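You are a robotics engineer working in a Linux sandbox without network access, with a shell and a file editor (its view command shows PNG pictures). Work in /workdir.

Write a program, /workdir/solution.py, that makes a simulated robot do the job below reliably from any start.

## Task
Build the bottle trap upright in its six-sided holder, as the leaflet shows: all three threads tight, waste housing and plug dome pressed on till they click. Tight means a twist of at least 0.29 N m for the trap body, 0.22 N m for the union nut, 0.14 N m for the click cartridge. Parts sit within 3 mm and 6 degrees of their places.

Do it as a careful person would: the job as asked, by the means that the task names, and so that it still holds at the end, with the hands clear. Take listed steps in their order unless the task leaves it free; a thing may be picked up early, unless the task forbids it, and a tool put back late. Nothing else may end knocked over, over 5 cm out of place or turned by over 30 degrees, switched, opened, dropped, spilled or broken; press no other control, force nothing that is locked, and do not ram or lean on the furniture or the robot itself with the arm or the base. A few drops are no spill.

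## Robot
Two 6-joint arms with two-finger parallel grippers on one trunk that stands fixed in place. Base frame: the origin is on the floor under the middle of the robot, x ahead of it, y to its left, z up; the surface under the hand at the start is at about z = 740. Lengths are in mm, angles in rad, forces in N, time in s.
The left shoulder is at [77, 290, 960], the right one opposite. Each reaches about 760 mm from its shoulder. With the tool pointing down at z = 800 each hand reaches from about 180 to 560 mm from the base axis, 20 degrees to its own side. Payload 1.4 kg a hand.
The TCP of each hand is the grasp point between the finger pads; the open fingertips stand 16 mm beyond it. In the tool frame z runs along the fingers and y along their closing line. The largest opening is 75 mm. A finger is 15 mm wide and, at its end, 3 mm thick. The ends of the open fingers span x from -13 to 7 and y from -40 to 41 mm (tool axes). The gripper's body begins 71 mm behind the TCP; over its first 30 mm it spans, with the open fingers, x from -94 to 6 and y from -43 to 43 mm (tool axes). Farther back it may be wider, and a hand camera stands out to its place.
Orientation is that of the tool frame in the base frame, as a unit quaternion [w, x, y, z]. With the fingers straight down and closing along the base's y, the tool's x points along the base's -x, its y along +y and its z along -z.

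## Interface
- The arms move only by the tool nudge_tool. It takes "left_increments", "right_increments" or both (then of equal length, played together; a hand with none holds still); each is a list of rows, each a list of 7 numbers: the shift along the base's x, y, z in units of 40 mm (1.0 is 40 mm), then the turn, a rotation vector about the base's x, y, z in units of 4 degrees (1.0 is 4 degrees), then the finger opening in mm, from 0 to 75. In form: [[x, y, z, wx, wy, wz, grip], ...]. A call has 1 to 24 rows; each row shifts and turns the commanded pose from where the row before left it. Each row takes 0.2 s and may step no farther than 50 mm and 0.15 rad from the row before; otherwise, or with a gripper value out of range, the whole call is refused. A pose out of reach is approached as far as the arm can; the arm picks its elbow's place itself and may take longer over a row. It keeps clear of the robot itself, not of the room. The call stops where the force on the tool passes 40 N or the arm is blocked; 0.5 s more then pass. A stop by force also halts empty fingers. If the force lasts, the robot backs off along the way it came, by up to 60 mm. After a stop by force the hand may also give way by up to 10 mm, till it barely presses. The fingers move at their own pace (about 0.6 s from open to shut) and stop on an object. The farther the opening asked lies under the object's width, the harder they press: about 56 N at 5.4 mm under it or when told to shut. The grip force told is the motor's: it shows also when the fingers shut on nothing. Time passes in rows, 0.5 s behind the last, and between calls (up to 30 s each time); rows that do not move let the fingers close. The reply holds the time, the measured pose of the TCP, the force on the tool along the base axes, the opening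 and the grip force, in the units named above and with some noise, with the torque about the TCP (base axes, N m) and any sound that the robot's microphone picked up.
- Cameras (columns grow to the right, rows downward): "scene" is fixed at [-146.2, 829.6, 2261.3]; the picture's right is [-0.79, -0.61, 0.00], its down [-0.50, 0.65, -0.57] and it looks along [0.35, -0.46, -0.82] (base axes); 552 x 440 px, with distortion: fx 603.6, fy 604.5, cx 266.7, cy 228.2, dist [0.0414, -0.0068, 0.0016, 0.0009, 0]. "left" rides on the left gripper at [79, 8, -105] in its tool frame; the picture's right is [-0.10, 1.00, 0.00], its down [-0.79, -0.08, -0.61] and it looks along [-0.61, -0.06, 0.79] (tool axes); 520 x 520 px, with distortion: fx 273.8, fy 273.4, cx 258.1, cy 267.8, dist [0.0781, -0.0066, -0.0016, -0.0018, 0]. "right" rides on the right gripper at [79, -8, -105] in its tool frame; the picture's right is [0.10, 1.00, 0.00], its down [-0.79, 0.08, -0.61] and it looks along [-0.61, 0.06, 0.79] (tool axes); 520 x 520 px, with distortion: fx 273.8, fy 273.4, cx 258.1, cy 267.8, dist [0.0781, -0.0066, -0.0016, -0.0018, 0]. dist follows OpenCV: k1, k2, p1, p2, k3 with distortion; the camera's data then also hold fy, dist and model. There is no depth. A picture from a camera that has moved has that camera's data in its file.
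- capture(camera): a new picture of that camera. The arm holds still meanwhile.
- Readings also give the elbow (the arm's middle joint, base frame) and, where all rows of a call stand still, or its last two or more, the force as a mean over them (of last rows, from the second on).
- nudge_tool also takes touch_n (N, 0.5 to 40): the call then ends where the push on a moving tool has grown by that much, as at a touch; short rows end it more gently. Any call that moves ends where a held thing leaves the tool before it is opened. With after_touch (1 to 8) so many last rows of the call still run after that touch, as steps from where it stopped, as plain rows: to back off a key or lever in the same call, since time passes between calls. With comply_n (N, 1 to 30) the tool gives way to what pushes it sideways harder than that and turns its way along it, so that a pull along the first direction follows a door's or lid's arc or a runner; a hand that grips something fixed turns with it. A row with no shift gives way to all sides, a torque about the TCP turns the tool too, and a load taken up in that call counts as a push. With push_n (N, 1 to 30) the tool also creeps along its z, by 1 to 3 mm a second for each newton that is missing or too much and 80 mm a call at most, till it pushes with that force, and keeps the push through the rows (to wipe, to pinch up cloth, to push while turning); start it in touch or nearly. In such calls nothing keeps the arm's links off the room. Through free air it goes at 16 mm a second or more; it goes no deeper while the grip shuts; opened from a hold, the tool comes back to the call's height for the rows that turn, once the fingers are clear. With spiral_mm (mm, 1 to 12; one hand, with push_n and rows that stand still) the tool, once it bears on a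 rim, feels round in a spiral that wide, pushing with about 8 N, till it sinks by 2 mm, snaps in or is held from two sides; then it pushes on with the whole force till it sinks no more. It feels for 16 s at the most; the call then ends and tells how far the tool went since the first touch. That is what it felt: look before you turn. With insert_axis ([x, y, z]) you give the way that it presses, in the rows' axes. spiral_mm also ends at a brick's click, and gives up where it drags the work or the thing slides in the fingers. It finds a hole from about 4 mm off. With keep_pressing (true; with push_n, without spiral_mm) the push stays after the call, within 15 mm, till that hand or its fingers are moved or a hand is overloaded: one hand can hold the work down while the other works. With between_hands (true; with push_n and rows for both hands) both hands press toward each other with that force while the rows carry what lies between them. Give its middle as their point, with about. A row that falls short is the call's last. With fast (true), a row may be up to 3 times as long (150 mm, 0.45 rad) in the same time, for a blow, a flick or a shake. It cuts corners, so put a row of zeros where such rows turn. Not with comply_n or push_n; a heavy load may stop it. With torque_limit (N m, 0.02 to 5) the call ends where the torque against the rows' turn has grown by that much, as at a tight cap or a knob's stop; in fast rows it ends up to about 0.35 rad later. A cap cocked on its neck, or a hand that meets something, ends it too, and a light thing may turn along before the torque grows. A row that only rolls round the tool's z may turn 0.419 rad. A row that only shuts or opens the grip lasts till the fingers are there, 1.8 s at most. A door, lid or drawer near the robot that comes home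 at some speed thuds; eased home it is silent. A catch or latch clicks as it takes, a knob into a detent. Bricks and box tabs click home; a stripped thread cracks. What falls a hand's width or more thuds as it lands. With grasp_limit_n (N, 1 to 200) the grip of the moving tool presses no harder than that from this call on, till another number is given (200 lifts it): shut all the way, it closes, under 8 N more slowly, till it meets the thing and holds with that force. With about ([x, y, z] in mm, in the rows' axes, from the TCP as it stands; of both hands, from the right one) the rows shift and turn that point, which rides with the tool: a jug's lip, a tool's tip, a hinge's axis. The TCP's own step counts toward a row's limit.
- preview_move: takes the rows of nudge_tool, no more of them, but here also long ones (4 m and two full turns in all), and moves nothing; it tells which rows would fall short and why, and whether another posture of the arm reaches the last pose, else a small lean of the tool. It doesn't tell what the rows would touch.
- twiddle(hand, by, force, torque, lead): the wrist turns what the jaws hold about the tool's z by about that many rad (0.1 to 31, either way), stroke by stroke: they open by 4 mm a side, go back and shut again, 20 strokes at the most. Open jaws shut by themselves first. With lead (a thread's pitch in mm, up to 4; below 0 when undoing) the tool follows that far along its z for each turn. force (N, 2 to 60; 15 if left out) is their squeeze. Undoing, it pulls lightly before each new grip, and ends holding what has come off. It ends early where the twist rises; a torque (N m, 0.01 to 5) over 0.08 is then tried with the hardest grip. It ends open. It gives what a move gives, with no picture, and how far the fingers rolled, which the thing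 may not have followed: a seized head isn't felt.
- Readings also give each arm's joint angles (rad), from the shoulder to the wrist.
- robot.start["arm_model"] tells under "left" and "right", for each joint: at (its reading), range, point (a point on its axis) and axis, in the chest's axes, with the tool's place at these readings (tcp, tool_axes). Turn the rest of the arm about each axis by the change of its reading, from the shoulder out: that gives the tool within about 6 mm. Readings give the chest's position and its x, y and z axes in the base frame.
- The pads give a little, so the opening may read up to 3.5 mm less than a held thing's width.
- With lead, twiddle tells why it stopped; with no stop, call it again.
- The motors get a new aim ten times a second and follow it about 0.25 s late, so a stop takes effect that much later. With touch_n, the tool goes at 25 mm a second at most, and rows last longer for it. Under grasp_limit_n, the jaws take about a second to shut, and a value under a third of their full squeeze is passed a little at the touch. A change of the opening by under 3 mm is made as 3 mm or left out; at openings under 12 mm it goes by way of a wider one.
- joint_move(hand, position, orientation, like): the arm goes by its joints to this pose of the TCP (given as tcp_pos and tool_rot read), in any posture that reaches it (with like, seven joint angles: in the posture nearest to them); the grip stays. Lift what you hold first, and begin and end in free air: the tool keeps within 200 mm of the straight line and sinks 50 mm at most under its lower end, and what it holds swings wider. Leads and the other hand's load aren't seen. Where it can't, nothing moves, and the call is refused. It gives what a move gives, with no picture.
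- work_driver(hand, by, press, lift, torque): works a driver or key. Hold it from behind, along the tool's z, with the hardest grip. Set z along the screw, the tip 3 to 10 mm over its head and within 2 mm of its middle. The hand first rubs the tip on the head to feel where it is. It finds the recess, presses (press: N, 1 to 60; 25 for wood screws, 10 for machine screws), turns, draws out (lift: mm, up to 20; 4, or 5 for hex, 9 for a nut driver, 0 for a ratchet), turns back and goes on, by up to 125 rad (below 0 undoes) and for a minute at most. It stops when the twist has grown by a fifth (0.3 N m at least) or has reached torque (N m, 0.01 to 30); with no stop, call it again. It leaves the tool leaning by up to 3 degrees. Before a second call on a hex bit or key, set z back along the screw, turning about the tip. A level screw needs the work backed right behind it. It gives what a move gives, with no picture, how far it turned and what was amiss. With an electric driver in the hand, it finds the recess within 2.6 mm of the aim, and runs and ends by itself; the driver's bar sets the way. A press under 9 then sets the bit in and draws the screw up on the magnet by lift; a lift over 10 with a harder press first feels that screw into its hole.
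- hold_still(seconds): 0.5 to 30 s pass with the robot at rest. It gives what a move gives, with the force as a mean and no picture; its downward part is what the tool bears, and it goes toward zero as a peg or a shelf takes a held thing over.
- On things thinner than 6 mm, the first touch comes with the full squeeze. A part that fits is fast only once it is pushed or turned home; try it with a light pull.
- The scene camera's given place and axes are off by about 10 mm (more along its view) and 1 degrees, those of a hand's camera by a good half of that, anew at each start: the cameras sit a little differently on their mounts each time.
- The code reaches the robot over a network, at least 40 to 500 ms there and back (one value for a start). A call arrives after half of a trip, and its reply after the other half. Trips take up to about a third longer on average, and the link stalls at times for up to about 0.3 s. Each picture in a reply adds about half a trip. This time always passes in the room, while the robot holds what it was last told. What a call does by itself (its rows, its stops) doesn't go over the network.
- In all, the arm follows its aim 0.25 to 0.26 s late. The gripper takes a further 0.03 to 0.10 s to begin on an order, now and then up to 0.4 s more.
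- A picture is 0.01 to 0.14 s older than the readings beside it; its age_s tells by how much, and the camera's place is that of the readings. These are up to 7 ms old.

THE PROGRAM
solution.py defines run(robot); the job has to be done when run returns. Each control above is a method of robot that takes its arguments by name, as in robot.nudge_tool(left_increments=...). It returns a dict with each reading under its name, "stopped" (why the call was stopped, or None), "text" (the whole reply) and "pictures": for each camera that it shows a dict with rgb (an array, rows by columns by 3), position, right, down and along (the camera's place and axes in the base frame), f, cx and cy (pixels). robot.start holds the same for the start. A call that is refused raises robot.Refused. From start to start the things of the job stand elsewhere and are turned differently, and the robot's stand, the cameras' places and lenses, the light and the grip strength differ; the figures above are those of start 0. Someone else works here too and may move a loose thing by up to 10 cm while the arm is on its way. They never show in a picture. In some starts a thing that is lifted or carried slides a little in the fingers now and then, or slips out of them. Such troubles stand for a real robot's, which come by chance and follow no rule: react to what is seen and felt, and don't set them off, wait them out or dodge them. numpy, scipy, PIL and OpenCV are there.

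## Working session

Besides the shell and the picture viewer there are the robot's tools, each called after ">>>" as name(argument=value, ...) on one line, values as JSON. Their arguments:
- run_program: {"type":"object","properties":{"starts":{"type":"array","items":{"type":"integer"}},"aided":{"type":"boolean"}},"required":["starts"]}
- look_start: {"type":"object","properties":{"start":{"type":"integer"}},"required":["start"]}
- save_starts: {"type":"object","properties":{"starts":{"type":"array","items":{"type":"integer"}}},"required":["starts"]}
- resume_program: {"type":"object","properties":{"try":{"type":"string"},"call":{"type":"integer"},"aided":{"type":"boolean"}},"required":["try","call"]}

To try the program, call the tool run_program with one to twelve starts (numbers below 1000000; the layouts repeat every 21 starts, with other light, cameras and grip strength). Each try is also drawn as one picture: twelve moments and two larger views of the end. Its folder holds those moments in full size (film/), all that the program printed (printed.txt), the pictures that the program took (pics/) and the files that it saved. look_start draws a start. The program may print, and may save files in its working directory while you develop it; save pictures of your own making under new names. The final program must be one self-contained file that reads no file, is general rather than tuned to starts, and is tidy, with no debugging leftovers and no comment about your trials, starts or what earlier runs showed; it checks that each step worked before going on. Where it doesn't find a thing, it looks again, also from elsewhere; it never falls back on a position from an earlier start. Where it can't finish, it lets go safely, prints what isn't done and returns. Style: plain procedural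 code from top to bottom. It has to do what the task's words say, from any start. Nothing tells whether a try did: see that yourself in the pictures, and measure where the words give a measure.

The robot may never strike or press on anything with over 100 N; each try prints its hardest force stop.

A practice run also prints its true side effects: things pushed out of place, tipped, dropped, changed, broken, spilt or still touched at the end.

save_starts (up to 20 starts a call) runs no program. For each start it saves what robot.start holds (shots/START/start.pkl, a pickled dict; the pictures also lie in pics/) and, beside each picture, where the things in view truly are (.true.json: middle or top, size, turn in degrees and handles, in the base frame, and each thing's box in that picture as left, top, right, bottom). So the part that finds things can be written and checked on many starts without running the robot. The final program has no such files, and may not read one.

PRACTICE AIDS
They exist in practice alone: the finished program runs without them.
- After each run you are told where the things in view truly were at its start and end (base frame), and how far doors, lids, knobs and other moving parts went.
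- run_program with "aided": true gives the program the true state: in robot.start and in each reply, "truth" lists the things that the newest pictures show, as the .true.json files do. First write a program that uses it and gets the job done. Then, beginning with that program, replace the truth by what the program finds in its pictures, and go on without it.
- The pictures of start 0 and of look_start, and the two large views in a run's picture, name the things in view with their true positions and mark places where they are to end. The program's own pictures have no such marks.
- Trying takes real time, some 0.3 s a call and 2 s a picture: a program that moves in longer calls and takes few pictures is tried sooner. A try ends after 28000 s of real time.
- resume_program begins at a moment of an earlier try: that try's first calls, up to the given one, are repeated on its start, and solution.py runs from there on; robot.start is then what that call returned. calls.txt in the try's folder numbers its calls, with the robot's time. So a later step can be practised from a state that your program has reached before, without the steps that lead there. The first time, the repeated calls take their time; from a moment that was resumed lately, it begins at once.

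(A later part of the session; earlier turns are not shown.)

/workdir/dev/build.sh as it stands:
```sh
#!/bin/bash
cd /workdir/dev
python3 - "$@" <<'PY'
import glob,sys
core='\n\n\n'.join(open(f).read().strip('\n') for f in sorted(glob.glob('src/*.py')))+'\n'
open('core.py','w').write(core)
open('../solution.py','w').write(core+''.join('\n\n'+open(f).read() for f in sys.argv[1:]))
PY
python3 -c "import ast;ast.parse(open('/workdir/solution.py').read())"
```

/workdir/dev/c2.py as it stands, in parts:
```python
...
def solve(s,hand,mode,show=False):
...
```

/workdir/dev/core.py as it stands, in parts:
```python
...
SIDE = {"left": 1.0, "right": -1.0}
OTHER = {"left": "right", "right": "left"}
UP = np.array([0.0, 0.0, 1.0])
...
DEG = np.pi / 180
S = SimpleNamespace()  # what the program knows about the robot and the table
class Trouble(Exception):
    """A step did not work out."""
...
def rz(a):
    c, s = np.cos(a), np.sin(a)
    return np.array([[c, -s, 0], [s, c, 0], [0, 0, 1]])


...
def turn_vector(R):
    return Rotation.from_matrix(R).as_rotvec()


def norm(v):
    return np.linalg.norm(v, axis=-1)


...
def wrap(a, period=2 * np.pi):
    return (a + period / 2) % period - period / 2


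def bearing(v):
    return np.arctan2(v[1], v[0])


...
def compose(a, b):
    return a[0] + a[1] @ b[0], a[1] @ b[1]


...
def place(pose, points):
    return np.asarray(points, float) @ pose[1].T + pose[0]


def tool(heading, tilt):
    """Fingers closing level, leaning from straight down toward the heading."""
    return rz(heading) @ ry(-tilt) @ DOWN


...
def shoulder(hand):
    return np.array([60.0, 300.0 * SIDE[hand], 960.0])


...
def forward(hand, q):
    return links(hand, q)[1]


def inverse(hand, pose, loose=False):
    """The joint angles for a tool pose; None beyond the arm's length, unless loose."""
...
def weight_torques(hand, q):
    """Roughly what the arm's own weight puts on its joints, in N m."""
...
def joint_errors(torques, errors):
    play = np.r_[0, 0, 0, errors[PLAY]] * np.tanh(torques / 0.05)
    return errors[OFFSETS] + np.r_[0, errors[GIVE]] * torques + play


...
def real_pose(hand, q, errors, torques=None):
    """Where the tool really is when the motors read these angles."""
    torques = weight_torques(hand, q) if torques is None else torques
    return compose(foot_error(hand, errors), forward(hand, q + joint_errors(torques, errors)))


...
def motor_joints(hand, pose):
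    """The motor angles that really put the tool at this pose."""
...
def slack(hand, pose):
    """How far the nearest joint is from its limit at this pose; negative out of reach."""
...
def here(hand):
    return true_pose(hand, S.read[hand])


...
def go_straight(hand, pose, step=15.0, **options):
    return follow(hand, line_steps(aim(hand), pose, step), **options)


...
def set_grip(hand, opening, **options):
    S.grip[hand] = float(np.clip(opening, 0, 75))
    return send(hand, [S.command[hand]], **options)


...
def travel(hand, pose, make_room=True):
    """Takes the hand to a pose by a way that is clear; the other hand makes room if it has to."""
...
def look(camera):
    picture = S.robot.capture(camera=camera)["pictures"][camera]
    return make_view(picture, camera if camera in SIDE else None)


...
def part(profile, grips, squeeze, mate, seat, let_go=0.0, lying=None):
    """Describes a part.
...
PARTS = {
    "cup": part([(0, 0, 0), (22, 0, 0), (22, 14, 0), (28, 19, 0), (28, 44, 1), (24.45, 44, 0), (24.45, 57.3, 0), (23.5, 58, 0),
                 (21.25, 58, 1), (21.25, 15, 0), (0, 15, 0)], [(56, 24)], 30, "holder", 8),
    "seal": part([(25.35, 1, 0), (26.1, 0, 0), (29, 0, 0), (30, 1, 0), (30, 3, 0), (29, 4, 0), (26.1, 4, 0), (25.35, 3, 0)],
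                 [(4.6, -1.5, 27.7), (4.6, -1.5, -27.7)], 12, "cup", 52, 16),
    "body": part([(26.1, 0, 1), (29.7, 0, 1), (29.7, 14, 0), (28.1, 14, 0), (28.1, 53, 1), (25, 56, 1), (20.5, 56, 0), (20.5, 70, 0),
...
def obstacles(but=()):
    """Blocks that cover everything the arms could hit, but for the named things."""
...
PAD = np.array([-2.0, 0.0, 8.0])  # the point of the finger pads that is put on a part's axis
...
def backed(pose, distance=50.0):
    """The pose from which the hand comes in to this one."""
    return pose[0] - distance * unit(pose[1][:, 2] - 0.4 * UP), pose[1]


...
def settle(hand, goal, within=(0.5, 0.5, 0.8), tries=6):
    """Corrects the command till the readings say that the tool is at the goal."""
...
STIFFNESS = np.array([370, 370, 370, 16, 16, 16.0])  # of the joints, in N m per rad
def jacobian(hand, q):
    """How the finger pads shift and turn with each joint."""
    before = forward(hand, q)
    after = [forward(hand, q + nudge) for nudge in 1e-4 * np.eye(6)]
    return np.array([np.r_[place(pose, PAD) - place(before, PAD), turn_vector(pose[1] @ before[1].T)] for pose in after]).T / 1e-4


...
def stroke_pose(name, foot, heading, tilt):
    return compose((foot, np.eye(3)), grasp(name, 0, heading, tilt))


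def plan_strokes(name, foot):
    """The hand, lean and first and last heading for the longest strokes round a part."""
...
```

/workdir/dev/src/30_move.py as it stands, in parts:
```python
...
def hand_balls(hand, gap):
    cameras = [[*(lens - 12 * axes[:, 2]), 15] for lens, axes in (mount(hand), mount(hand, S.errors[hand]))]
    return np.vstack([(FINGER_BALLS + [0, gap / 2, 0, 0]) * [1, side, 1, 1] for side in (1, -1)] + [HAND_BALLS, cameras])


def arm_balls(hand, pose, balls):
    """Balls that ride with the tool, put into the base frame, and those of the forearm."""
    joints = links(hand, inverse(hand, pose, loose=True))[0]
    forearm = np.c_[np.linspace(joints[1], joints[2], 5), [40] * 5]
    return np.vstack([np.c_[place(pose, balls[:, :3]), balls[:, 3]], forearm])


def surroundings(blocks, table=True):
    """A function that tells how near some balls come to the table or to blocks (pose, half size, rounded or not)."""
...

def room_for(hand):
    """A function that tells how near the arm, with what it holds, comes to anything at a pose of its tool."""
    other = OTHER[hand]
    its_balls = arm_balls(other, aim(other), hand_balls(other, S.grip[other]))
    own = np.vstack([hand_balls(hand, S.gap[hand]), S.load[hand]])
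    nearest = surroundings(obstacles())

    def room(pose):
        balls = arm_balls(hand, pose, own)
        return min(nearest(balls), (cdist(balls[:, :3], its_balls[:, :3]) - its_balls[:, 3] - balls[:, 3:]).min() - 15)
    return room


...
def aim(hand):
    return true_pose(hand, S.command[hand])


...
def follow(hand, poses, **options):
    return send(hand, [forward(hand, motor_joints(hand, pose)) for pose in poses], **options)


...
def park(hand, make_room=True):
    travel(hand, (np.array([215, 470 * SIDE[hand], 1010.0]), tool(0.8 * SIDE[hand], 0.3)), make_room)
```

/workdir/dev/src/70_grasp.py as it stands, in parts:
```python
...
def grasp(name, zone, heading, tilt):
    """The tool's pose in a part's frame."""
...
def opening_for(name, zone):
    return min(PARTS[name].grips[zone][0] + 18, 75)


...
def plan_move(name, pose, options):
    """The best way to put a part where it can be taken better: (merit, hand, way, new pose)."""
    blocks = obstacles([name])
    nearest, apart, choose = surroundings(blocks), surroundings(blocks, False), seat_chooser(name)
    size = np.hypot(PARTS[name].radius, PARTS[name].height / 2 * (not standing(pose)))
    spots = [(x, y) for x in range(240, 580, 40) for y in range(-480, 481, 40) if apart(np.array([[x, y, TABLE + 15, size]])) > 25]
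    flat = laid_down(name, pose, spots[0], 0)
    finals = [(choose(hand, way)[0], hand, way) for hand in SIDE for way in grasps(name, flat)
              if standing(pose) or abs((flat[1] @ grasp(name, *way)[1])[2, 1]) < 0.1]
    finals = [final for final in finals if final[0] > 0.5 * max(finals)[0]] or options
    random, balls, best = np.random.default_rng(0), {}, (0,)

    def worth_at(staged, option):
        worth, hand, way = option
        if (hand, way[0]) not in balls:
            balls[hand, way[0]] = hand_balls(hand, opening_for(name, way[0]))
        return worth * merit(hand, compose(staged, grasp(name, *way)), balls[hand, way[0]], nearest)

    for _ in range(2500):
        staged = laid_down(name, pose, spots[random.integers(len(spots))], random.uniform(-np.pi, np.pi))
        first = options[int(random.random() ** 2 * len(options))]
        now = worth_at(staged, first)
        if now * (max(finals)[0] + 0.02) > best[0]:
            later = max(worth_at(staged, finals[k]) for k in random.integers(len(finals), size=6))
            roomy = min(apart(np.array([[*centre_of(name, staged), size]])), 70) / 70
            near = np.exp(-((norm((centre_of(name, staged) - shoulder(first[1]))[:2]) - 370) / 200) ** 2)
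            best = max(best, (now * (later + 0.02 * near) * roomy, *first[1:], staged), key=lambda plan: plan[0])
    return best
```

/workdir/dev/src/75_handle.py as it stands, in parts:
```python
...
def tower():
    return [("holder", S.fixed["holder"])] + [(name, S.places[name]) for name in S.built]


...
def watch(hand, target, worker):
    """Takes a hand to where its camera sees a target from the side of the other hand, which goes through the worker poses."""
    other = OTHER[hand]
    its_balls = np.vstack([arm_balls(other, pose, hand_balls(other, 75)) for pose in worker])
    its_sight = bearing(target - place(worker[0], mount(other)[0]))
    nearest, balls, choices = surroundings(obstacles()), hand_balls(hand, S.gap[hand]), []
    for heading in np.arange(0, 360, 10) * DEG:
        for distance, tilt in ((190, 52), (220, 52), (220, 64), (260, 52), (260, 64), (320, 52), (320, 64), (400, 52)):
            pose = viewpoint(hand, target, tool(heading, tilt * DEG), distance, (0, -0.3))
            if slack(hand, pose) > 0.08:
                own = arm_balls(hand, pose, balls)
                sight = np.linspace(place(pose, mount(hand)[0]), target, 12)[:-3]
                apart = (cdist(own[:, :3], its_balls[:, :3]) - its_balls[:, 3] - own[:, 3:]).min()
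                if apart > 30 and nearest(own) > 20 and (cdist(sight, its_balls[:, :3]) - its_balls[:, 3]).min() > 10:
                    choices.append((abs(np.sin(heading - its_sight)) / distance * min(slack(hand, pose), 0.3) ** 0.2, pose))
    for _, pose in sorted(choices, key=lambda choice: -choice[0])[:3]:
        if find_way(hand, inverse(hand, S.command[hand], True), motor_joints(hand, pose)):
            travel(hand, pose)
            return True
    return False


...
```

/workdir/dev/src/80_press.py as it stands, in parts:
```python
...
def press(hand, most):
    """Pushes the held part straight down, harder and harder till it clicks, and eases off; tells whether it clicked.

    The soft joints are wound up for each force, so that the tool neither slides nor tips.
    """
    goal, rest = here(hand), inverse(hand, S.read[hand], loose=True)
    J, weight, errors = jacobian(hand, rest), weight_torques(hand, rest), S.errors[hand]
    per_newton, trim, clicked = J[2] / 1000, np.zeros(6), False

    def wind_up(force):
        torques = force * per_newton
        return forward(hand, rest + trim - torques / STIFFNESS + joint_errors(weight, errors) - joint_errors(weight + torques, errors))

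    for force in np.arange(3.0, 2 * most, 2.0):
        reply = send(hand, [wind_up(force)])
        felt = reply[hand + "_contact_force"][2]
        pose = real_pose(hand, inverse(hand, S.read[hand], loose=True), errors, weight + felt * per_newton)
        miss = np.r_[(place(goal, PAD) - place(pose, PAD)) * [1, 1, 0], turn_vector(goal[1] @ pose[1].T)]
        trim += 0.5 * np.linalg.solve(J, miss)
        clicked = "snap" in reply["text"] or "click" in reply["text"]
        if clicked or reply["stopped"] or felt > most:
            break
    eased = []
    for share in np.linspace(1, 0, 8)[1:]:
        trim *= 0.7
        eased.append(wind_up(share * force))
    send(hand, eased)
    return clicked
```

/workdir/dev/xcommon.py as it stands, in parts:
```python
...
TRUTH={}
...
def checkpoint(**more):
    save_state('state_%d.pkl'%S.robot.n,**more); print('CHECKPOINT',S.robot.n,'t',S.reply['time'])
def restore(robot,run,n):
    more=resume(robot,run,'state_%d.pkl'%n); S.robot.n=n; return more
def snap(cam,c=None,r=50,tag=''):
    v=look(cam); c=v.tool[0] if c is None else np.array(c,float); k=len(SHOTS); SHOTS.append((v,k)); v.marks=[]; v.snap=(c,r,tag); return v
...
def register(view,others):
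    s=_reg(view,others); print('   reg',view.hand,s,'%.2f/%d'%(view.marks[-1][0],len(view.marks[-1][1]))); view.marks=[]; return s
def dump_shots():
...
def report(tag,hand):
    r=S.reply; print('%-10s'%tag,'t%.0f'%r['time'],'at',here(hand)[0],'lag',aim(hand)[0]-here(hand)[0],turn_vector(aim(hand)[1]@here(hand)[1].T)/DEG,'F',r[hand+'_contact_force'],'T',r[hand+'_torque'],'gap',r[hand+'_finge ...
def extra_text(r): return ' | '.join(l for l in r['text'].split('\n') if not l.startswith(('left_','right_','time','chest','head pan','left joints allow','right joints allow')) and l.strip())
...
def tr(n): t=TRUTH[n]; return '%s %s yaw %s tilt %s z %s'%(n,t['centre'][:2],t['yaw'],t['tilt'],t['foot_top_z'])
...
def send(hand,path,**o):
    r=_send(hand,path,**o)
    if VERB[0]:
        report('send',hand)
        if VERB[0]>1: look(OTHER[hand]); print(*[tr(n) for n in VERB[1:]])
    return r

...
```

>>> resume_program(try="032_start19", call=925, aided=true)

```text
start 19: the program ran to its end; ended at 1550 s after 82 calls; force stops 0; side effects: none; picture: runs/033_start19/film.png
truly, at the start (base frame, mm): trap cup middle [647.0, 428.0, 769.0], turned 82.0 degrees; cup seal middle [465.0, -67.0, 756.0], turned -90.0 degrees; dip tube middle [522.0, 420.0, 790.0], turned -92.0 degrees; cone washer middle [463.0, -145.0, 758.0], turned -93.0 degrees; basin gasket middle [607.0, -31.0, 744.0], turned -7.0 degrees; waste strainer middle [302.0, -277.0, 751.0], turned 104.0 degrees; trap body middle [423.0, 502.0, 766.0], turned 141.0 degrees; union nut middle [358.0, 261.0, 752.0], turned 175.0 degrees; waste housing middle [365.0, 160.0, 764.0], turned -86.0 degrees; click cartridge middle [410.0, 5.0, 751.0], turned -144.0 degrees; plug dome middle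 [616.0, -311.0, 751.0], turned 50.0 degrees
truly, at the end (base frame, mm): trap cup middle [520.0, 100.0, 777.0], turned 27.0 degrees; dip tube middle [521.0, 100.0, 874.0], turned 45.0 degrees; basin gasket middle [521.0, 100.0, 956.0], turned 175.0 degrees; waste strainer middle [521.0, 100.0, 952.0], turned -40.0 degrees; trap body middle [521.0, 108.0, 832.0], turned 87.0 degrees; union nut middle [520.0, 100.0, 868.0], turned 153.0 degrees; waste housing middle [521.0, 100.0, 933.0], turned 93.0 degrees; click cartridge middle [521.0, 100.0, 955.0], turned 125.0 degrees; plug dome middle [616.0, -311.0, 751.0], turned 50.0 degrees; leaflet middle [813.0, 90.0, 873.0], turned -95.0 degrees
strokes left 52.0 41.39000512172672 -88.60999487827328
   reg left [-0.41  0.22  1.29] 0.48/244
shift [ 0.41 -0.22 -1.29]
stroke 130 tot 130 T [0.06, -0.04, 0.1] F [-8.3, -0.7, -0.2] 20.5 cartridge [519.0, 97.0] yaw 116.0 tilt 2 z [927.0, 986.0] housing 64.0 t 46 N
stroke 130 tot 260 T [-0.11, 0.03, 0.04] F [-7.4, 0.5, -0.1] 20.0 cartridge [519.0, 99.0] yaw -14.0 tilt 1 z [927.0, 985.0] housing 23.0 t 46 N
stroke 130 tot 390 T [-0.01, 0.02, 0.06] F [-8.4, -0.4, 0.7] 20.5 cartridge [520.0, 99.0] yaw -144.0 tilt 1 z [927.0, 985.0] housing -54.0 t 46 N
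stroke 130 tot 519 T [-0.1, -0.07, -0.01] F [-6.6, -0.5, 0.3] 20.5 cartridge [520.0, 99.0] yaw 86.0 tilt 1 z [927.0, 985.0] housing -161.0 t 46 N
stroke 130 tot 649 T [-0.05, -0.02, 0.01] F [-4.8, -0.5, 0.2] 20.0 cartridge [519.0, 99.0] yaw -44.0 tilt 1 z [926.0, 985.0] housing 132.0 t 46 N
stroke 130 tot 779 T [-0.02, -0.04, 0.02] F [-7.6, -0.1, 0.6] 20.5 cartridge [520.0, 100.0] yaw -174.0 tilt 1 z [926.0, 985.0] housing 44.0 t 46 N
stroke 130 tot 909 T [-0.01, 0.04, 0.02] F [-1.1, -0.4, 1.0] 20.5 cartridge [519.0, 99.0] yaw 56.0 tilt 1 z [926.0, 985.0] housing 1.0 t 46 N
stroke 130 tot 1039 T [-0.02, -0.07, 0.04] F [-6.7, -0.3, -0.7] 20.0 cartridge [520.0, 99.0] yaw -74.0 tilt 1 z [926.0, 984.0] housing -113.0 t 46 N
stroke 130 tot 1168 T [0.08, -0.01, 0.06] F [-0.3, 0.4, 0.5] 20.5 cartridge [519.0, 99.0] yaw 156.0 tilt 1 z [926.0, 984.0] housing 117.0 t 46 N
stroke 130 tot 1298 T [-0.03, -0.03, 0.04] F [-5.8, -0.6, -0.1] 20.5 cartridge [519.0, 98.0] yaw 26.0 tilt 1 z [926.0, 984.0] housing -8.0 t 46 N
stroke 130 tot 1428 T [-0.02, -0.05, 0.05] F [-8.8, 0.3, 0.5] 20.0 cartridge [520.0, 99.0] yaw -105.0 tilt 1 z [926.0, 984.0] housing -138.0 t 46 N
stroke 130 tot 1558 T [-0.02, -0.03, 0.04] F [1.2, -0.3, 1.6] 20.5 cartridge [519.0, 98.0] yaw 125.0 tilt 1 z [926.0, 984.0] housing 94.0 t 46 N
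cartridge [521.0, 100.0] yaw 125.0 tilt 0 z [926.0, 984.0] housing [521.0, 100.0] yaw 93.0 tilt 0 z [908.0, 957.0] strainer [521.0, 100.0] yaw -40.0 tilt 0 z [941.0, 963.0] tube [521.0, 100.0] yaw 45.0 tilt 0 z [824.0, 924.0] cup [520.0, 100.0] yaw 27.0 tilt 0 z [748.0, 806.0]
CHECKPOINT 1007 t 1549.3
```

```bash
cd /workdir/dev
cat > e5.py <<'E'
def run(robot):
    try:
        m=restore(robot,'033_start19',1007); name='cartridge'
        foot=S.fixed['holder'][0]+[.6,.3,186]; S.places[name]=(foot,S.places[name][1])
        hand,tilt,hi,lo=plan_strokes(name,foot); hi-=40*DEG; S.grip[hand]=36
        travel(hand,backed(stroke_pose(name,foot,hi,tilt),30)); v=look(hand)
        sh=-register(v,[]); foot=foot+sh*[1,1,0.5]
        g=stroke_pose(name,foot,hi,tilt); go_straight(hand,g,8); settle(hand,g); set_grip(hand,0,grasp_limit_n=200); report('shut',hand)
        g0=here(hand); errors=S.errors[hand]; trim=np.zeros(6)
        for force,ang in [(f,0) for f in range(3,26,3)]+[(25,a) for a in range(2,24,2)]+[(f,22) for f in (28,31,34)]+[(34,a) for a in range(24,50,2)]+[(f,48) for f in (28,20,12,6,0)]:
            Q=rz(-ang*DEG); goal=(foot+Q@(g0[0]-foot),Q@g0[1]); rest=motor_joints(hand,goal); J,weight=jacobian(hand,rest),weight_torques(hand,rest); pn=J[2]/1000; tq=force*pn
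            r=send(hand,[forward(hand,rest+trim-tq/STIFFNESS+joint_errors(weight,errors)-joint_errors(weight+tq,errors))]); felt=r[hand+'_contact_force'][2]
            pose=real_pose(hand,inverse(hand,S.read[hand],loose=True),errors,weight+felt*pn)
            miss=np.r_[(place(goal,PAD)-place(pose,PAD))*[1,1,0],turn_vector(goal[1]@pose[1].T)*[1,1,0]]; trim+=0.5*np.linalg.solve(J,miss)
            if ang%4==0: look(hand)
            print(force,ang,'turned %.1f'%(-turn_vector(pose[1]@g0[1].T)[2]/DEG),'F',r[hand+'_contact_force'],'T',r[hand+'_torque'],miss[:2],S.gap[hand],tr(name)[10:],'housing',TRUTH['housing']['yaw'],extra_text(r)[36:])
            if r['stopped']: break
        checkpoint()
    finally: dump_shots()
E
./build.sh xcommon.py e5.py
```

```text
(no output)
```

>>> resume_program(try="033_start19", call=1007, aided=true)

```text
start 19: the program ran to its end; ended at 1610 s after 75 calls; force stops 0; side effects: bt click is still touched; picture: runs/034_start19/film.png
truly, at the start (base frame, mm): trap cup middle [647.0, 428.0, 769.0], turned 82.0 degrees; cup seal middle [465.0, -67.0, 756.0], turned -90.0 degrees; dip tube middle [522.0, 420.0, 790.0], turned -92.0 degrees; cone washer middle [463.0, -145.0, 758.0], turned -93.0 degrees; basin gasket middle [607.0, -31.0, 744.0], turned -7.0 degrees; waste strainer middle [302.0, -277.0, 751.0], turned 104.0 degrees; trap body middle [423.0, 502.0, 766.0], turned 141.0 degrees; union nut middle [358.0, 261.0, 752.0], turned 175.0 degrees; waste housing middle [365.0, 160.0, 764.0], turned -86.0 degrees; click cartridge middle [410.0, 5.0, 751.0], turned -144.0 degrees; plug dome middle [616.0, -311.0, 751.0], turned 50.0 degrees
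truly, at the end (base frame, mm): trap cup middle [535.0, 97.0, 792.0], turned 28.0 degrees; dip tube middle [548.0, 90.0, 940.0], turned 27.0 degrees; basin gasket middle [548.0, 86.0, 1022.0], turned 157.0 degrees; waste strainer middle [548.0, 86.0, 1018.0], turned -59.0 degrees; trap body middle [542.0, 103.0, 847.0], turned 88.0 degrees; union nut middle [546.0, 93.0, 882.0], turned 154.0 degrees; waste housing middle [548.0, 86.0, 999.0], turned 75.0 degrees; click cartridge middle [548.0, 85.0, 1021.0], turned 86.0 degrees; plug dome middle [616.0, -311.0, 751.0], turned 50.0 degrees; leaflet middle [813.0, 90.0, 873.0], turned -95.0 degrees
09] [-0.98  0.37] 20.5 [527.0, 98.0] yaw 104.0 tilt 2 z [926.0, 985.0] housing 93.0 
34 26 turned 25.4 F [-0.5, 0.8, 3.4] T [-0.04, -0.18, 0.04] [-6.47  1.05] 20.5 [526.0, 100.0] yaw 103.0 tilt 2 z [926.0, 985.0] housing 92.0 
34 28 turned 27.2 F [-0.5, -0.9, 2.5] T [0.01, -0.2, 0.05] [-2.44 -0.7 ] 20.2 [522.0, 101.0] yaw 102.0 tilt 1 z [926.0, 984.0] housing 91.0 
34 30 turned 28.9 F [2.1, -1.3, 5.0] T [0.1, -0.05, 0.08] [-1.49 -0.82] 20.2 [521.0, 102.0] yaw 101.0 tilt 1 z [926.0, 984.0] housing 89.0 
34 32 turned 30.5 F [-2.3, -0.7, 1.8] T [0.03, -0.13, 0.04] [-0.21 -2.73] 20.2 [520.0, 103.0] yaw 99.0 tilt 1 z [926.0, 984.0] housing 88.0 
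34 34 turned 32.2 F [-2.5, 0.0, 2.2] T [0.04, -0.11, 0.05] [-0.62 -1.8 ] 20.2 [520.0, 103.0] yaw 98.0 tilt 1 z [926.0, 984.0] housing 86.0 
34 36 turned 34.2 F [-2.2, -0.7, 4.1] T [0.08, -0.13, 0.07] [-0.84 -0.9 ] 20.2 [520.0, 102.0] yaw 96.0 tilt 1 z [926.0, 984.0] housing 85.0 
34 38 turned 36.0 F [-2.6, -0.6, 3.5] T [0.06, -0.1, 0.08] [-1.84 -1.95] 20.2 [521.0, 103.0] yaw 94.0 tilt 1 z [926.0, 984.0] housing 83.0 
34 40 turned 38.2 F [-2.2, 0.4, 3.7] T [0.01, -0.13, 0.06] [-2.05 -1.38] 20.2 [521.0, 102.0] yaw 92.0 tilt 1 z [926.0, 984.0] housing 81.0 
34 42 turned 39.5 F [-2.6, 1.3, 2.9] T [-0.01, -0.11, 0.05] [-1.76 -0.88] 20.2 [521.0, 102.0] yaw 91.0 tilt 1 z [926.0, 984.0] housing 80.0 
34 44 turned 41.5 F [-5.2, 0.7, 0.5] T [0.04, -0.13, 0.1] [-2.11 -1.33] 20.2 [522.0, 102.0] yaw 89.0 tilt 1 z [926.0, 984.0] housing 77.0 
34 46 turned 43.5 F [-3.9, 0.2, 1.2] T [-0.01, -0.17, 0.15] [-2.82 -1.24] 20.2 [522.0, 102.0] yaw 87.0 tilt 1 z [926.0, 984.0] housing 76.0 
34 48 turned 45.4 F [0.9, -1.7, 4.3] T [0.06, -0.02, 0.07] [-2.98 -0.04] 20.2 [522.0, 102.0] yaw 85.0 tilt 1 z [926.0, 984.0] housing 74.0 
28 48 turned 45.9 F [-1.5, 0.8, 0.0] T [0.0, -0.01, 0.04] [-7.63  2.83] 20.2 [527.0, 98.0] yaw 86.0 tilt 2 z [926.0, 985.0] housing 74.0 
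20 48 turned 46.3 F [-2.4, 0.5, -3.8] T [0.12, 0.11, 0.05] [-15.13   8.11] 20.2 [535.0, 93.0] yaw 86.0 tilt 3 z [931.0, 991.0] housing 75.0 
12 48 turned 46.9 F [0.6, 0.0, -3.0] T [0.09, 0.26, 0.1] [-23.72  14.05] 20.0 [543.0, 88.0] yaw 88.0 tilt 5 z [948.0, 1008.0] housing 77.0 
6 48 turned 48.0 F [-1.0, 0.6, -5.5] T [-0.05, 0.1, -0.03] [-26.22  15.91] 20.0 [548.0, 85.0] yaw 87.0 tilt 3 z [969.0, 1028.0] housing 76.0 
0 48 turned 48.8 F [-0.2, 0.1, -4.6] T [-0.05, -0.04, 0.04] [-27.03  15.84] 20.0 [548.0, 85.0] yaw 86.0 tilt 3 z [992.0, 1051.0] housing 75.0 
CHECKPOINT 1082 t 1609.0
```

```bash
cd /workdir/dev; cat ../runs/034_start19/printed.txt | cut -c1-190
```

```text
   reg left [-1.01 -2.42  0.76] 0.55/266
shut       t1561 at [515.34  99.33 981.22] lag [ 3.49 -2.1  -3.92] [-1.11 -0.84  0.42] F [2.4, -1.2, 0.6] T [0.0, 0.04, -0.02] gap 20.5 60.2  stops so far: 1, the hardest at 46 N
3 0 turned 0.5 F [0.2, 0.8, -1.1] T [-0.09, -0.2, 0.02] [ 4.76 -0.6 ] 20.5 [516.0, 102.0] yaw 125.0 tilt 1 z [926.0, 985.0] housing 93.0 
6 0 turned 0.4 F [-1.2, 0.3, 5.3] T [-0.05, 0.11, 0.02] [3.05 0.35] 20.5 [517.0, 102.0] yaw 125.0 tilt 1 z [926.0, 984.0] housing 93.0 
9 0 turned 0.5 F [2.3, -1.9, 9.7] T [0.07, 0.08, 0.01] [-0.8   0.07] 20.5 [519.0, 101.0] yaw 125.0 tilt 0 z [926.0, 984.0] housing 93.0 
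12 0 turned 0.4 F [1.9, -1.1, 11.9] T [0.08, 0.01, 0.01] [-1.11 -0.45] 20.5 [519.0, 101.0] yaw 125.0 tilt 0 z [926.0, 984.0] housing 93.0 
15 0 turned 0.5 F [-0.2, -1.4, 13.0] T [0.1, -0.12, 0.03] [-1.49 -1.6 ] 20.5 [520.0, 102.0] yaw 125.0 tilt 1 z [926.0, 984.0] housing 93.0 
18 0 turned 0.7 F [-1.2, 0.4, 16.3] T [0.13, -0.14, 0.0] [-1.85 -1.04] 20.5 [520.0, 102.0] yaw 125.0 tilt 0 z [926.0, 984.0] housing 93.0 
21 0 turned 0.7 F [0.0, 0.3, 19.7] T [0.09, -0.27, -0.05] [-0.55  0.47] 20.5 [520.0, 101.0] yaw 125.0 tilt 0 z [926.0, 984.0] housing 93.0 
24 0 turned 0.6 F [1.2, -1.4, 20.3] T [0.09, -0.26, 0.0] [ 0.05 -1.01] 20.5 [519.0, 101.0] yaw 125.0 tilt 0 z [926.0, 984.0] housing 93.0 
25 2 turned 2.2 F [-0.4, -1.0, 20.0] T [0.17, -0.37, 0.12] [-0.13 -1.86] 20.5 [519.0, 101.0] yaw 124.0 tilt 1 z [926.0, 984.0] housing 93.0 
25 4 turned 4.0 F [2.5, -2.0, 21.0] T [0.14, -0.2, 0.09] [ 0.99 -1.54] 20.5 [518.0, 101.0] yaw 122.0 tilt 1 z [926.0, 984.0] housing 93.0 
25 6 turned 5.9 F [1.7, 0.0, 19.9] T [0.12, -0.27, 0.06] [ 0.94 -0.59] 20.5 [518.0, 101.0] yaw 120.0 tilt 1 z [926.0, 984.0] housing 93.0 
25 8 turned 7.9 F [1.6, -0.2, 19.9] T [0.15, -0.39, 0.15] [ 0.75 -1.41] 20.5 [518.0, 101.0] yaw 118.0 tilt 1 z [926.0, 984.0] housing 93.0 
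25 10 turned 9.6 F [1.9, -1.1, 20.4] T [0.11, -0.23, 0.08] [ 0.68 -0.6 ] 20.5 [518.0, 101.0] yaw 117.0 tilt 1 z [926.0, 984.0] housing 93.0 
25 12 turned 11.9 F [2.2, -0.9, 21.3] T [0.14, -0.19, 0.1] [-0.28 -0.53] 20.5 [519.0, 101.0] yaw 114.0 tilt 0 z [926.0, 984.0] housing 92.0 
25 14 turned 13.5 F [1.7, -1.6, 20.8] T [0.07, -0.23, 0.13] [ 0.22 -0.61] 20.5 [519.0, 101.0] yaw 113.0 tilt 1 z [926.0, 984.0] housing 92.0 
25 16 turned 15.7 F [1.3, -1.5, 19.4] T [0.06, -0.42, 0.16] [-0.2  -0.53] 20.5 [519.0, 101.0] yaw 111.0 tilt 0 z [926.0, 984.0] housing 92.0 
25 18 turned 17.6 F [2.4, -1.8, 19.8] T [0.16, -0.31, 0.09] [0.85 0.39] 20.5 [518.0, 101.0] yaw 109.0 tilt 0 z [926.0, 984.0] housing 92.0 
25 20 turned 19.8 F [1.0, -1.4, 20.3] T [0.12, -0.25, 0.12] [ 0.13 -0.28] 20.5 [518.0, 101.0] yaw 107.0 tilt 0 z [926.0, 984.0] housing 92.0 
25 22 turned 21.7 F [2.2, -1.3, 19.9] T [0.1, -0.26, 0.08] [ 0.81 -0.62] 20.5 [518.0, 101.0] yaw 105.0 tilt 1 z [926.0, 984.0] housing 92.0 
28 22 turned 22.2 F [0.5, -0.6, 20.9] T [0.04, -0.39, 0.11] [ 0.42 -0.56] 20.5 [519.0, 101.0] yaw 104.0 tilt 0 z [926.0, 984.0] housing 92.0 
31 22 turned 22.2 F [1.9, -1.8, 26.9] T [0.06, -0.34, 0.01] [-0.51  1.88] 20.5 [519.0, 101.0] yaw 104.0 tilt 0 z [926.0, 984.0] housing 92.0 
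34 22 turned 22.3 F [-1.1, 0.1, 27.4] T [-0.07, -0.53, 0.03] [-0.89  0.62] 20.5 [519.0, 101.0] yaw 104.0 tilt 0 z [926.0, 984.0] housing 92.0 
34 24 turned 23.9 F [-0.8, -0.4, 27.7] T [-0.02, -0.52, 0.09] [-0.98  0.37] 20.5 [527.0, 98.0] yaw 104.0 tilt 2 z [926.0, 985.0] housing 93.0 
34 26 turned 25.4 F [-0.5, 0.8, 3.4] T [-0.04, -0.18, 0.04] [-6.47  1.05] 20.5 [526.0, 100.0] yaw 103.0 tilt 2 z [926.0, 985.0] housing 92.0 
34 28 turned 27.2 F [-0.5, -0.9, 2.5] T [0.01, -0.2, 0.05] [-2.44 -0.7 ] 20.2 [522.0, 101.0] yaw 102.0 tilt 1 z [926.0, 984.0] housing 91.0 
34 30 turned 28.9 F [2.1, -1.3, 5.0] T [0.1, -0.05, 0.08] [-1.49 -0.82] 20.2 [521.0, 102.0] yaw 101.0 tilt 1 z [926.0, 984.0] housing 89.0 
34 32 turned 30.5 F [-2.3, -0.7, 1.8] T [0.03, -0.13, 0.04] [-0.21 -2.73] 20.2 [520.0, 103.0] yaw 99.0 tilt 1 z [926.0, 984.0] housing 88.0 
34 34 turned 32.2 F [-2.5, 0.0, 2.2] T [0.04, -0.11, 0.05] [-0.62 -1.8 ] 20.2 [520.0, 103.0] yaw 98.0 tilt 1 z [926.0, 984.0] housing 86.0 
34 36 turned 34.2 F [-2.2, -0.7, 4.1] T [0.08, -0.13, 0.07] [-0.84 -0.9 ] 20.2 [520.0, 102.0] yaw 96.0 tilt 1 z [926.0, 984.0] housing 85.0 
34 38 turned 36.0 F [-2.6, -0.6, 3.5] T [0.06, -0.1, 0.08] [-1.84 -1.95] 20.2 [521.0, 103.0] yaw 94.0 tilt 1 z [926.0, 984.0] housing 83.0 
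34 40 turned 38.2 F [-2.2, 0.4, 3.7] T [0.01, -0.13, 0.06] [-2.05 -1.38] 20.2 [521.0, 102.0] yaw 92.0 tilt 1 z [926.0, 984.0] housing 81.0 
34 42 turned 39.5 F [-2.6, 1.3, 2.9] T [-0.01, -0.11, 0.05] [-1.76 -0.88] 20.2 [521.0, 102.0] yaw 91.0 tilt 1 z [926.0, 984.0] housing 80.0 
34 44 turned 41.5 F [-5.2, 0.7, 0.5] T [0.04, -0.13, 0.1] [-2.11 -1.33] 20.2 [522.0, 102.0] yaw 89.0 tilt 1 z [926.0, 984.0] housing 77.0 
34 46 turned 43.5 F [-3.9, 0.2, 1.2] T [-0.01, -0.17, 0.15] [-2.82 -1.24] 20.2 [522.0, 102.0] yaw 87.0 tilt 1 z [926.0, 984.0] housing 76.0 
34 48 turned 45.4 F [0.9, -1.7, 4.3] T [0.06, -0.02, 0.07] [-2.98 -0.04] 20.2 [522.0, 102.0] yaw 85.0 tilt 1 z [926.0, 984.0] housing 74.0 
28 48 turned 45.9 F [-1.5, 0.8, 0.0] T [0.0, -0.01, 0.04] [-7.63  2.83] 20.2 [527.0, 98.0] yaw 86.0 tilt 2 z [926.0, 985.0] housing 74.0 
20 48 turned 46.3 F [-2.4, 0.5, -3.8] T [0.12, 0.11, 0.05] [-15.13   8.11] 20.2 [535.0, 93.0] yaw 86.0 tilt 3 z [931.0, 991.0] housing 75.0 
12 48 turned 46.9 F [0.6, 0.0, -3.0] T [0.09, 0.26, 0.1] [-23.72  14.05] 20.0 [543.0, 88.0] yaw 88.0 tilt 5 z [948.0, 1008.0] housing 77.0 
6 48 turned 48.0 F [-1.0, 0.6, -5.5] T [-0.05, 0.1, -0.03] [-26.22  15.91] 20.0 [548.0, 85.0] yaw 87.0 tilt 3 z [969.0, 1028.0] housing 76.0 
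0 48 turned 48.8 F [-0.2, 0.1, -4.6] T [-0.05, -0.04, 0.04] [-27.03  15.84] 20.0 [548.0, 85.0] yaw 86.0 tilt 3 z [992.0, 1051.0] housing 75.0 
CHECKPOINT 1082 t 1609.0
```

```bash
cd /workdir/dev
cat > src/85_screw.py <<'E'
# ---------------------------------------------------------------- screwing

# For each thread: its pitch, its turns, and the torque reading that it is tightened to, well over what is asked.
THREADS = {"body": (3.0, 2, 0.7), "nut": (3.0, 2, 0.65), "cartridge": (1.25, 4, 0.45)}


def close_in(hand, pose, others=()):
    """Takes the open hand to a pose at the tower, guided by its camera; gives how far off the arm is there."""
    travel(hand, backed(pose, 40))
    shift = -register(look(hand), others)
    go_straight(hand, (pose[0] + shift, pose[1]), 8)
    shift = -register(look(hand), others)
    settle(hand, (pose[0] + shift, pose[1]))
    return shift


def brace(hand):
    """Holds the housing by its neck, from the side, so that it can't turn along."""
    foot, R = S.places["housing"][0], None
    for aside in np.arange(50, -11, -5) * DEG:
        R = tool(bearing(foot - shoulder(hand)) - SIDE[hand] * aside, 90 * DEG)
        pose = foot - 2 * UP - 11 * R[:, 2], R
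        if min(slack(hand, pose), slack(hand, backed(pose, 40))) > 0.12:
            break
    S.grip[hand] = 70.0
    close_in(hand, pose)
    set_grip(hand, 0, grasp_limit_n=200)
    if abs(S.gap[hand] - 41) > 4:
        raise Trouble("the housing isn't held by its neck")


def let_loose(hand, opening):
    """Takes the strain off the arm, opens the fingers and draws them back."""
    go_straight(hand, here(hand))
    set_grip(hand, opening)
    go_straight(hand, backed(aim(hand)), 10)


def stroke_pose(name, foot, heading, tilt):
    return compose((foot, np.eye(3)), grasp(name, 0, heading, tilt))


def plan_strokes(name, foot, hand):
    """The lean and the first and last heading for long strokes round a part."""
    nearest, plans = surroundings(obstacles([name])), []
    balls = hand_balls(hand, opening_for(name, 0))
    its_balls = arm_balls(OTHER[hand], here(OTHER[hand]), hand_balls(OTHER[hand], 70))
    for tilt in (0, 12, 22, 30, 37, 45, 52, 60, 68, 76):
        run = 0
        for heading in bearing(foot - shoulder(hand)) + np.arange(-110, 111, 5) * DEG:
            pose = stroke_pose(name, foot, heading, tilt * DEG)
            own = arm_balls(hand, pose, balls)
            fine = min(slack(hand, pose), slack(hand, backed(pose, 40)) + 0.04) > 0.1 and nearest(own) > -0.5 and apart(own, its_balls) > 6
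            run = run + 1 if fine else 0
            plans.append((min(run, 25) + 0.05 * run - 0.15 * abs(tilt - 22), tilt * DEG, heading, run - 1))
    _, tilt, first, steps = max(plans)
    if steps < 5:
        raise Trouble(f"no room to turn the {name}")
    spare = max(steps - 24, 0) * 2.5 * DEG
    return tilt, first - spare, first - steps * 5 * DEG + spare


def screw(name, hand):
    """Turns a part down its thread, stroke by stroke, till the twist shows that it is tight."""
    pitch, turns, tight = THREADS[name]
    foot, width = S.places[name][0], PARTS[name].grips[0][0]
    tilt, first, last = plan_strokes(name, foot, hand)
    S.grip[hand] = opening = min(width + 14, 75)
    foot = foot + close_in(hand, stroke_pose(name, foot, first, tilt))
    foot, turned_by, twist = foot + aim(hand)[0] - here(hand)[0], 0.0, 0.0

    def turn_to(heading, step, **options):
        start = bearing(-aim(hand)[1][:, 0])
        angles = start + np.linspace(0, wrap(heading - start), int(abs(wrap(heading - start)) / (step * DEG)) + 2)[1:]
        sunk = np.minimum(turned_by + np.maximum(start - angles, 0), turns * 2 * np.pi) * pitch / (2 * np.pi)
        reply = follow(hand, [stroke_pose(name, foot - depth * UP, angle, tilt) for angle, depth in zip(angles, sunk)], **options)
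        return reply, wrap(start - bearing(-aim(hand)[1][:, 0]))

    while twist < tight:
        if turned_by > (turns + 1.5) * 2 * np.pi:
            let_loose(hand, opening)
            raise Trouble(f"the {name} doesn't get tight")
        set_grip(hand, 0, grasp_limit_n=200)
        if abs(S.gap[hand] - width + 1) > 4:
            let_loose(hand, opening)
            raise Trouble(f"the {name} isn't between the fingers")
        near_end = turned_by + first - last > (turns - 0.25) * 2 * np.pi
        reply, angle = turn_to(last, 2.5 if near_end else 5, torque_limit=0.35 * tight)
        turned_by += angle
        while twist < tight and wrap(bearing(-aim(hand)[1][:, 0]) - last) > 0.5 * DEG:
            reply, angle = turn_to(bearing(-aim(hand)[1][:, 0]) - 1.5 * DEG, 2)
            turned_by, twist = turned_by + angle, reply[hand + "_torque"][2]
        if twist < tight:
            set_grip(hand, opening)
            turn_to(first, 6.5)
    let_loose(hand, opening)
    return turned_by
E
python3 - <<'E'
p='src/30_move.py'; s=open(p).read()
s=s.replace('''def room_for(hand):''','''def apart(balls, others):
    return (cdist(balls[:, :3], others[:, :3]) - others[:, 3] - balls[:, 3:]).min()


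def room_for(hand):''')
s=s.replace("(cdist(balls[:, :3], its_balls[:, :3]) - its_balls[:, 3] - balls[:, 3:]).min() - 15)","apart(balls, its_balls) - 15)")
open(p,'w').write(s)
p='src/75_handle.py'; s=open(p).read()
s=s.replace("""                apart = (cdist(own[:, :3], its_balls[:, :3]) - its_balls[:, 3] - own[:, 3:]).min()
                if apart > 30 and nearest(own) > 20 and (cdist(sight, its_balls[:, :3]) - its_balls[:, 3]).min() > 10:""","""                if apart(own, its_balls) > 30 and nearest(own) > 20 and apart(np.c_[sight, 0 * sight[:, 0]], its_balls) > 10:""")
open(p,'w').write(s)
p='src/70_grasp.py'; s=open(p).read()
s=s.replace("nearest, apart, choose =","nearest, clear, choose =").replace("if apart(np.array","if clear(np.array").replace("min(apart(np.array","min(clear(np.array")
open(p,'w').write(s)
p='src/80_press.py'; s=open(p).read()
a=s.index("    eased = []")
s=s[:a]+'''    for share in np.arange(0.85, -0.1, -0.15):
        if S.read[hand][0][2] > resting + 1 or reply["stopped"]:
            S.command[hand] = S.read[hand]
            break
        trim *= 0.7
        reply = send(hand, [wind_up(max(share, 0) * force)])
    return clicked
'''
s=s.replace("    per_newton, trim, clicked = J[2] / 1000, np.zeros(6), False\n","    per_newton, trim, clicked, resting = J[2] / 1000, np.zeros(6), False, S.read[hand][0][2]\n")
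open(p,'w').write(s)
E
cat > e5.py <<'E'
def run(robot):
    try:
        m=restore(robot,'031_start19',829); name='cartridge'
        foot=S.fixed['holder'][0]+[.6,.3,191]; S.places[name]=(foot,S.places[name][1])
        far=max(SIDE,key=lambda h:norm(foot-shoulder(h))); hand=OTHER[far]; park(hand)
        brace(far); report('braced',far); v=snap(far,None,80); print(tr('housing')); checkpoint()
        print(np.array(plan_strokes(name,foot,hand))/DEG)
        VERB[:]=[2,'cartridge','housing']; THREADS[name]=(1.25,4,0.45)
        print(screw(name,hand)/DEG); VERB[0]=0; checkpoint(); snap(hand,None,120)
        let_loose(far,70); look(far); print(tr(name),tr('housing')); checkpoint()
    finally: dump_shots()
E
sed -i 's/if VERB\[0\]>1: look(OTHER\[hand\]); print/if VERB[0]>1 and "torque_limit" in o: look(hand); print/' xcommon.py
./build.sh xcommon.py e5.py
```

```text
(no output)
```

>>> resume_program(try="031_start19", call=829, aided=true)

```text
start 19: the program ran to its end; ended at 1321 s after 120 calls; force stops 0; side effects: none; picture: runs/035_start19/film.png
truly, at the start (base frame, mm): trap cup middle [647.0, 428.0, 769.0], turned 82.0 degrees; cup seal middle [465.0, -67.0, 756.0], turned -90.0 degrees; dip tube middle [522.0, 420.0, 790.0], turned -92.0 degrees; cone washer middle [463.0, -145.0, 758.0], turned -93.0 degrees; basin gasket middle [607.0, -31.0, 744.0], turned -7.0 degrees; waste strainer middle [302.0, -277.0, 751.0], turned 104.0 degrees; trap body middle [423.0, 502.0, 766.0], turned 141.0 degrees; union nut middle [358.0, 261.0, 752.0], turned 175.0 degrees; waste housing middle [365.0, 160.0, 764.0], turned -86.0 degrees; click cartridge middle [410.0, 5.0, 751.0], turned -144.0 degrees; plug dome middle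 [616.0, -311.0, 751.0], turned 50.0 degrees
truly, at the end (base frame, mm): trap cup middle [520.0, 101.0, 777.0], turned 30.0 degrees; dip tube middle [521.0, 101.0, 874.0], turned -130.0 degrees; basin gasket middle [521.0, 100.0, 956.0], turned -1.0 degrees; waste strainer middle [521.0, 101.0, 952.0], turned 139.0 degrees; trap body middle [520.0, 109.0, 832.0], turned 90.0 degrees; union nut middle [520.0, 101.0, 868.0], turned 156.0 degrees; waste housing middle [521.0, 101.0, 933.0], turned -82.0 degrees; click cartridge middle [521.0, 101.0, 955.0], turned -111.0 degrees; plug dome middle [616.0, -311.0, 751.0], turned 50.0 degrees; leaflet middle [813.0, 90.0, 873.0], turned -95.0 degrees
95.44 983.39] lag [-1.83 -1.87 -0.28] [ 0.05  0.69 -1.53] F [4.6, -2.8, 1.8] T [0.02, -0.01, 0.21] gap 20.0 59.9  stops so far: 1, the hardest at 46 N
send       t1304 at [517.67  95.1  983.17] lag [-2.26 -1.34 -0.06] [-0.04  0.68 -1.87] F [2.6, -1.9, 0.5] T [-0.06, -0.04, 0.26] gap 20.0 60.5  stops so far: 1, the hardest at 46 N
send       t1305 at [517.18  95.43 983.15] lag [-1.88 -1.47 -0.04] [ 0.15  0.8  -1.42] F [-5.5, 4.9, -0.4] T [0.08, -0.13, 0.41] gap 20.0 60.4  stops so far: 1, the hardest at 46 N
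send       t1306 at [517.3   95.27 983.42] lag [-2.1  -1.12 -0.31] [ 0.17  0.74 -2.01] F [1.9, -1.3, -0.2] T [0.02, -0.11, 0.28] gap 20.0 60.5  stops so far: 1, the hardest at 46 N
send       t1307 at [517.2   95.88 983.47] lag [-2.1  -1.53 -0.35] [ 0.22  1.11 -1.99] F [3.7, -3.9, 1.1] T [-0.03, -0.03, 0.26] gap 20.0 60.0  stops so far: 1, the hardest at 46 N
send       t1308 at [517.55  96.25 983.58] lag [-2.55 -1.7  -0.46] [ 0.28  0.79 -1.95] F [4.5, -2.3, 0.4] T [-0.04, -0.09, 0.26] gap 20.0 60.1  stops so far: 1, the hardest at 46 N
send       t1309 at [517.28  95.83 983.19] lag [-2.36 -1.08 -0.07] [ 0.44  0.74 -1.97] F [-5.9, 4.0, 0.5] T [0.05, -0.19, 0.42] gap 20.0 59.8  stops so far: 1, the hardest at 46 N
send       t1310 at [517.19  96.31 983.39] lag [-2.36 -1.34 -0.28] [ 0.38  0.89 -2.19] F [4.2, -3.5, 0.7] T [-0.07, -0.07, 0.31] gap 20.0 59.6  stops so far: 1, the hardest at 46 N
send       t1311 at [517.02  95.88 983.7 ] lag [-2.26 -0.71 -0.59] [ 0.51  0.94 -2.21] F [5.2, -4.5, 1.0] T [-0.11, 0.05, 0.4] gap 20.0 60.0  stops so far: 1, the hardest at 46 N
send       t1312 at [517.66  96.76 984.11] lag [-2.97 -1.38 -0.99] [ 0.55  0.91 -2.3 ] F [6.3, -5.0, 0.9] T [0.02, 0.09, 0.55] gap 20.2 60.4  stops so far: 1, the hardest at 46 N
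send       t1313 at [517.97  97.54 983.58] lag [-0.31 -0.78  0.51] [-0.04 -0.18 -0.38] F [2.6, -0.7, -0.3] T [0.04, 0.0, 0.06] gap 20.2 60.1  stops so far: 1, the hardest at 46 N
send       t1314 at [518.27  97.23 984.67] lag [-0.61 -0.47 -0.57] [-0.   -0.13 -0.51] F [-1.8, 1.7, -1.8] T [0.03, 0.02, 0.0] gap 36.2 0.0  stops so far: 1, the hardest at 46 N
send       t1316 at [ 493.19   86.99 1025.05] lag [-1.25  0.64  0.93] [ 0.05 -0.3  -0.15] F [-0.2, 1.9, -2.5] T [0.01, -0.04, -0.03] gap 36.2 0.0  stops so far: 1, the hardest at 46 N
1458.4352755040045
CHECKPOINT 944 t 1316.1
cartridge [521.0, 101.0] yaw -111.0 tilt 0 z [926.0, 984.0] housing [521.0, 101.0] yaw -82.0 tilt 0 z [908.0, 957.0]
CHECKPOINT 949 t 1320.3
```

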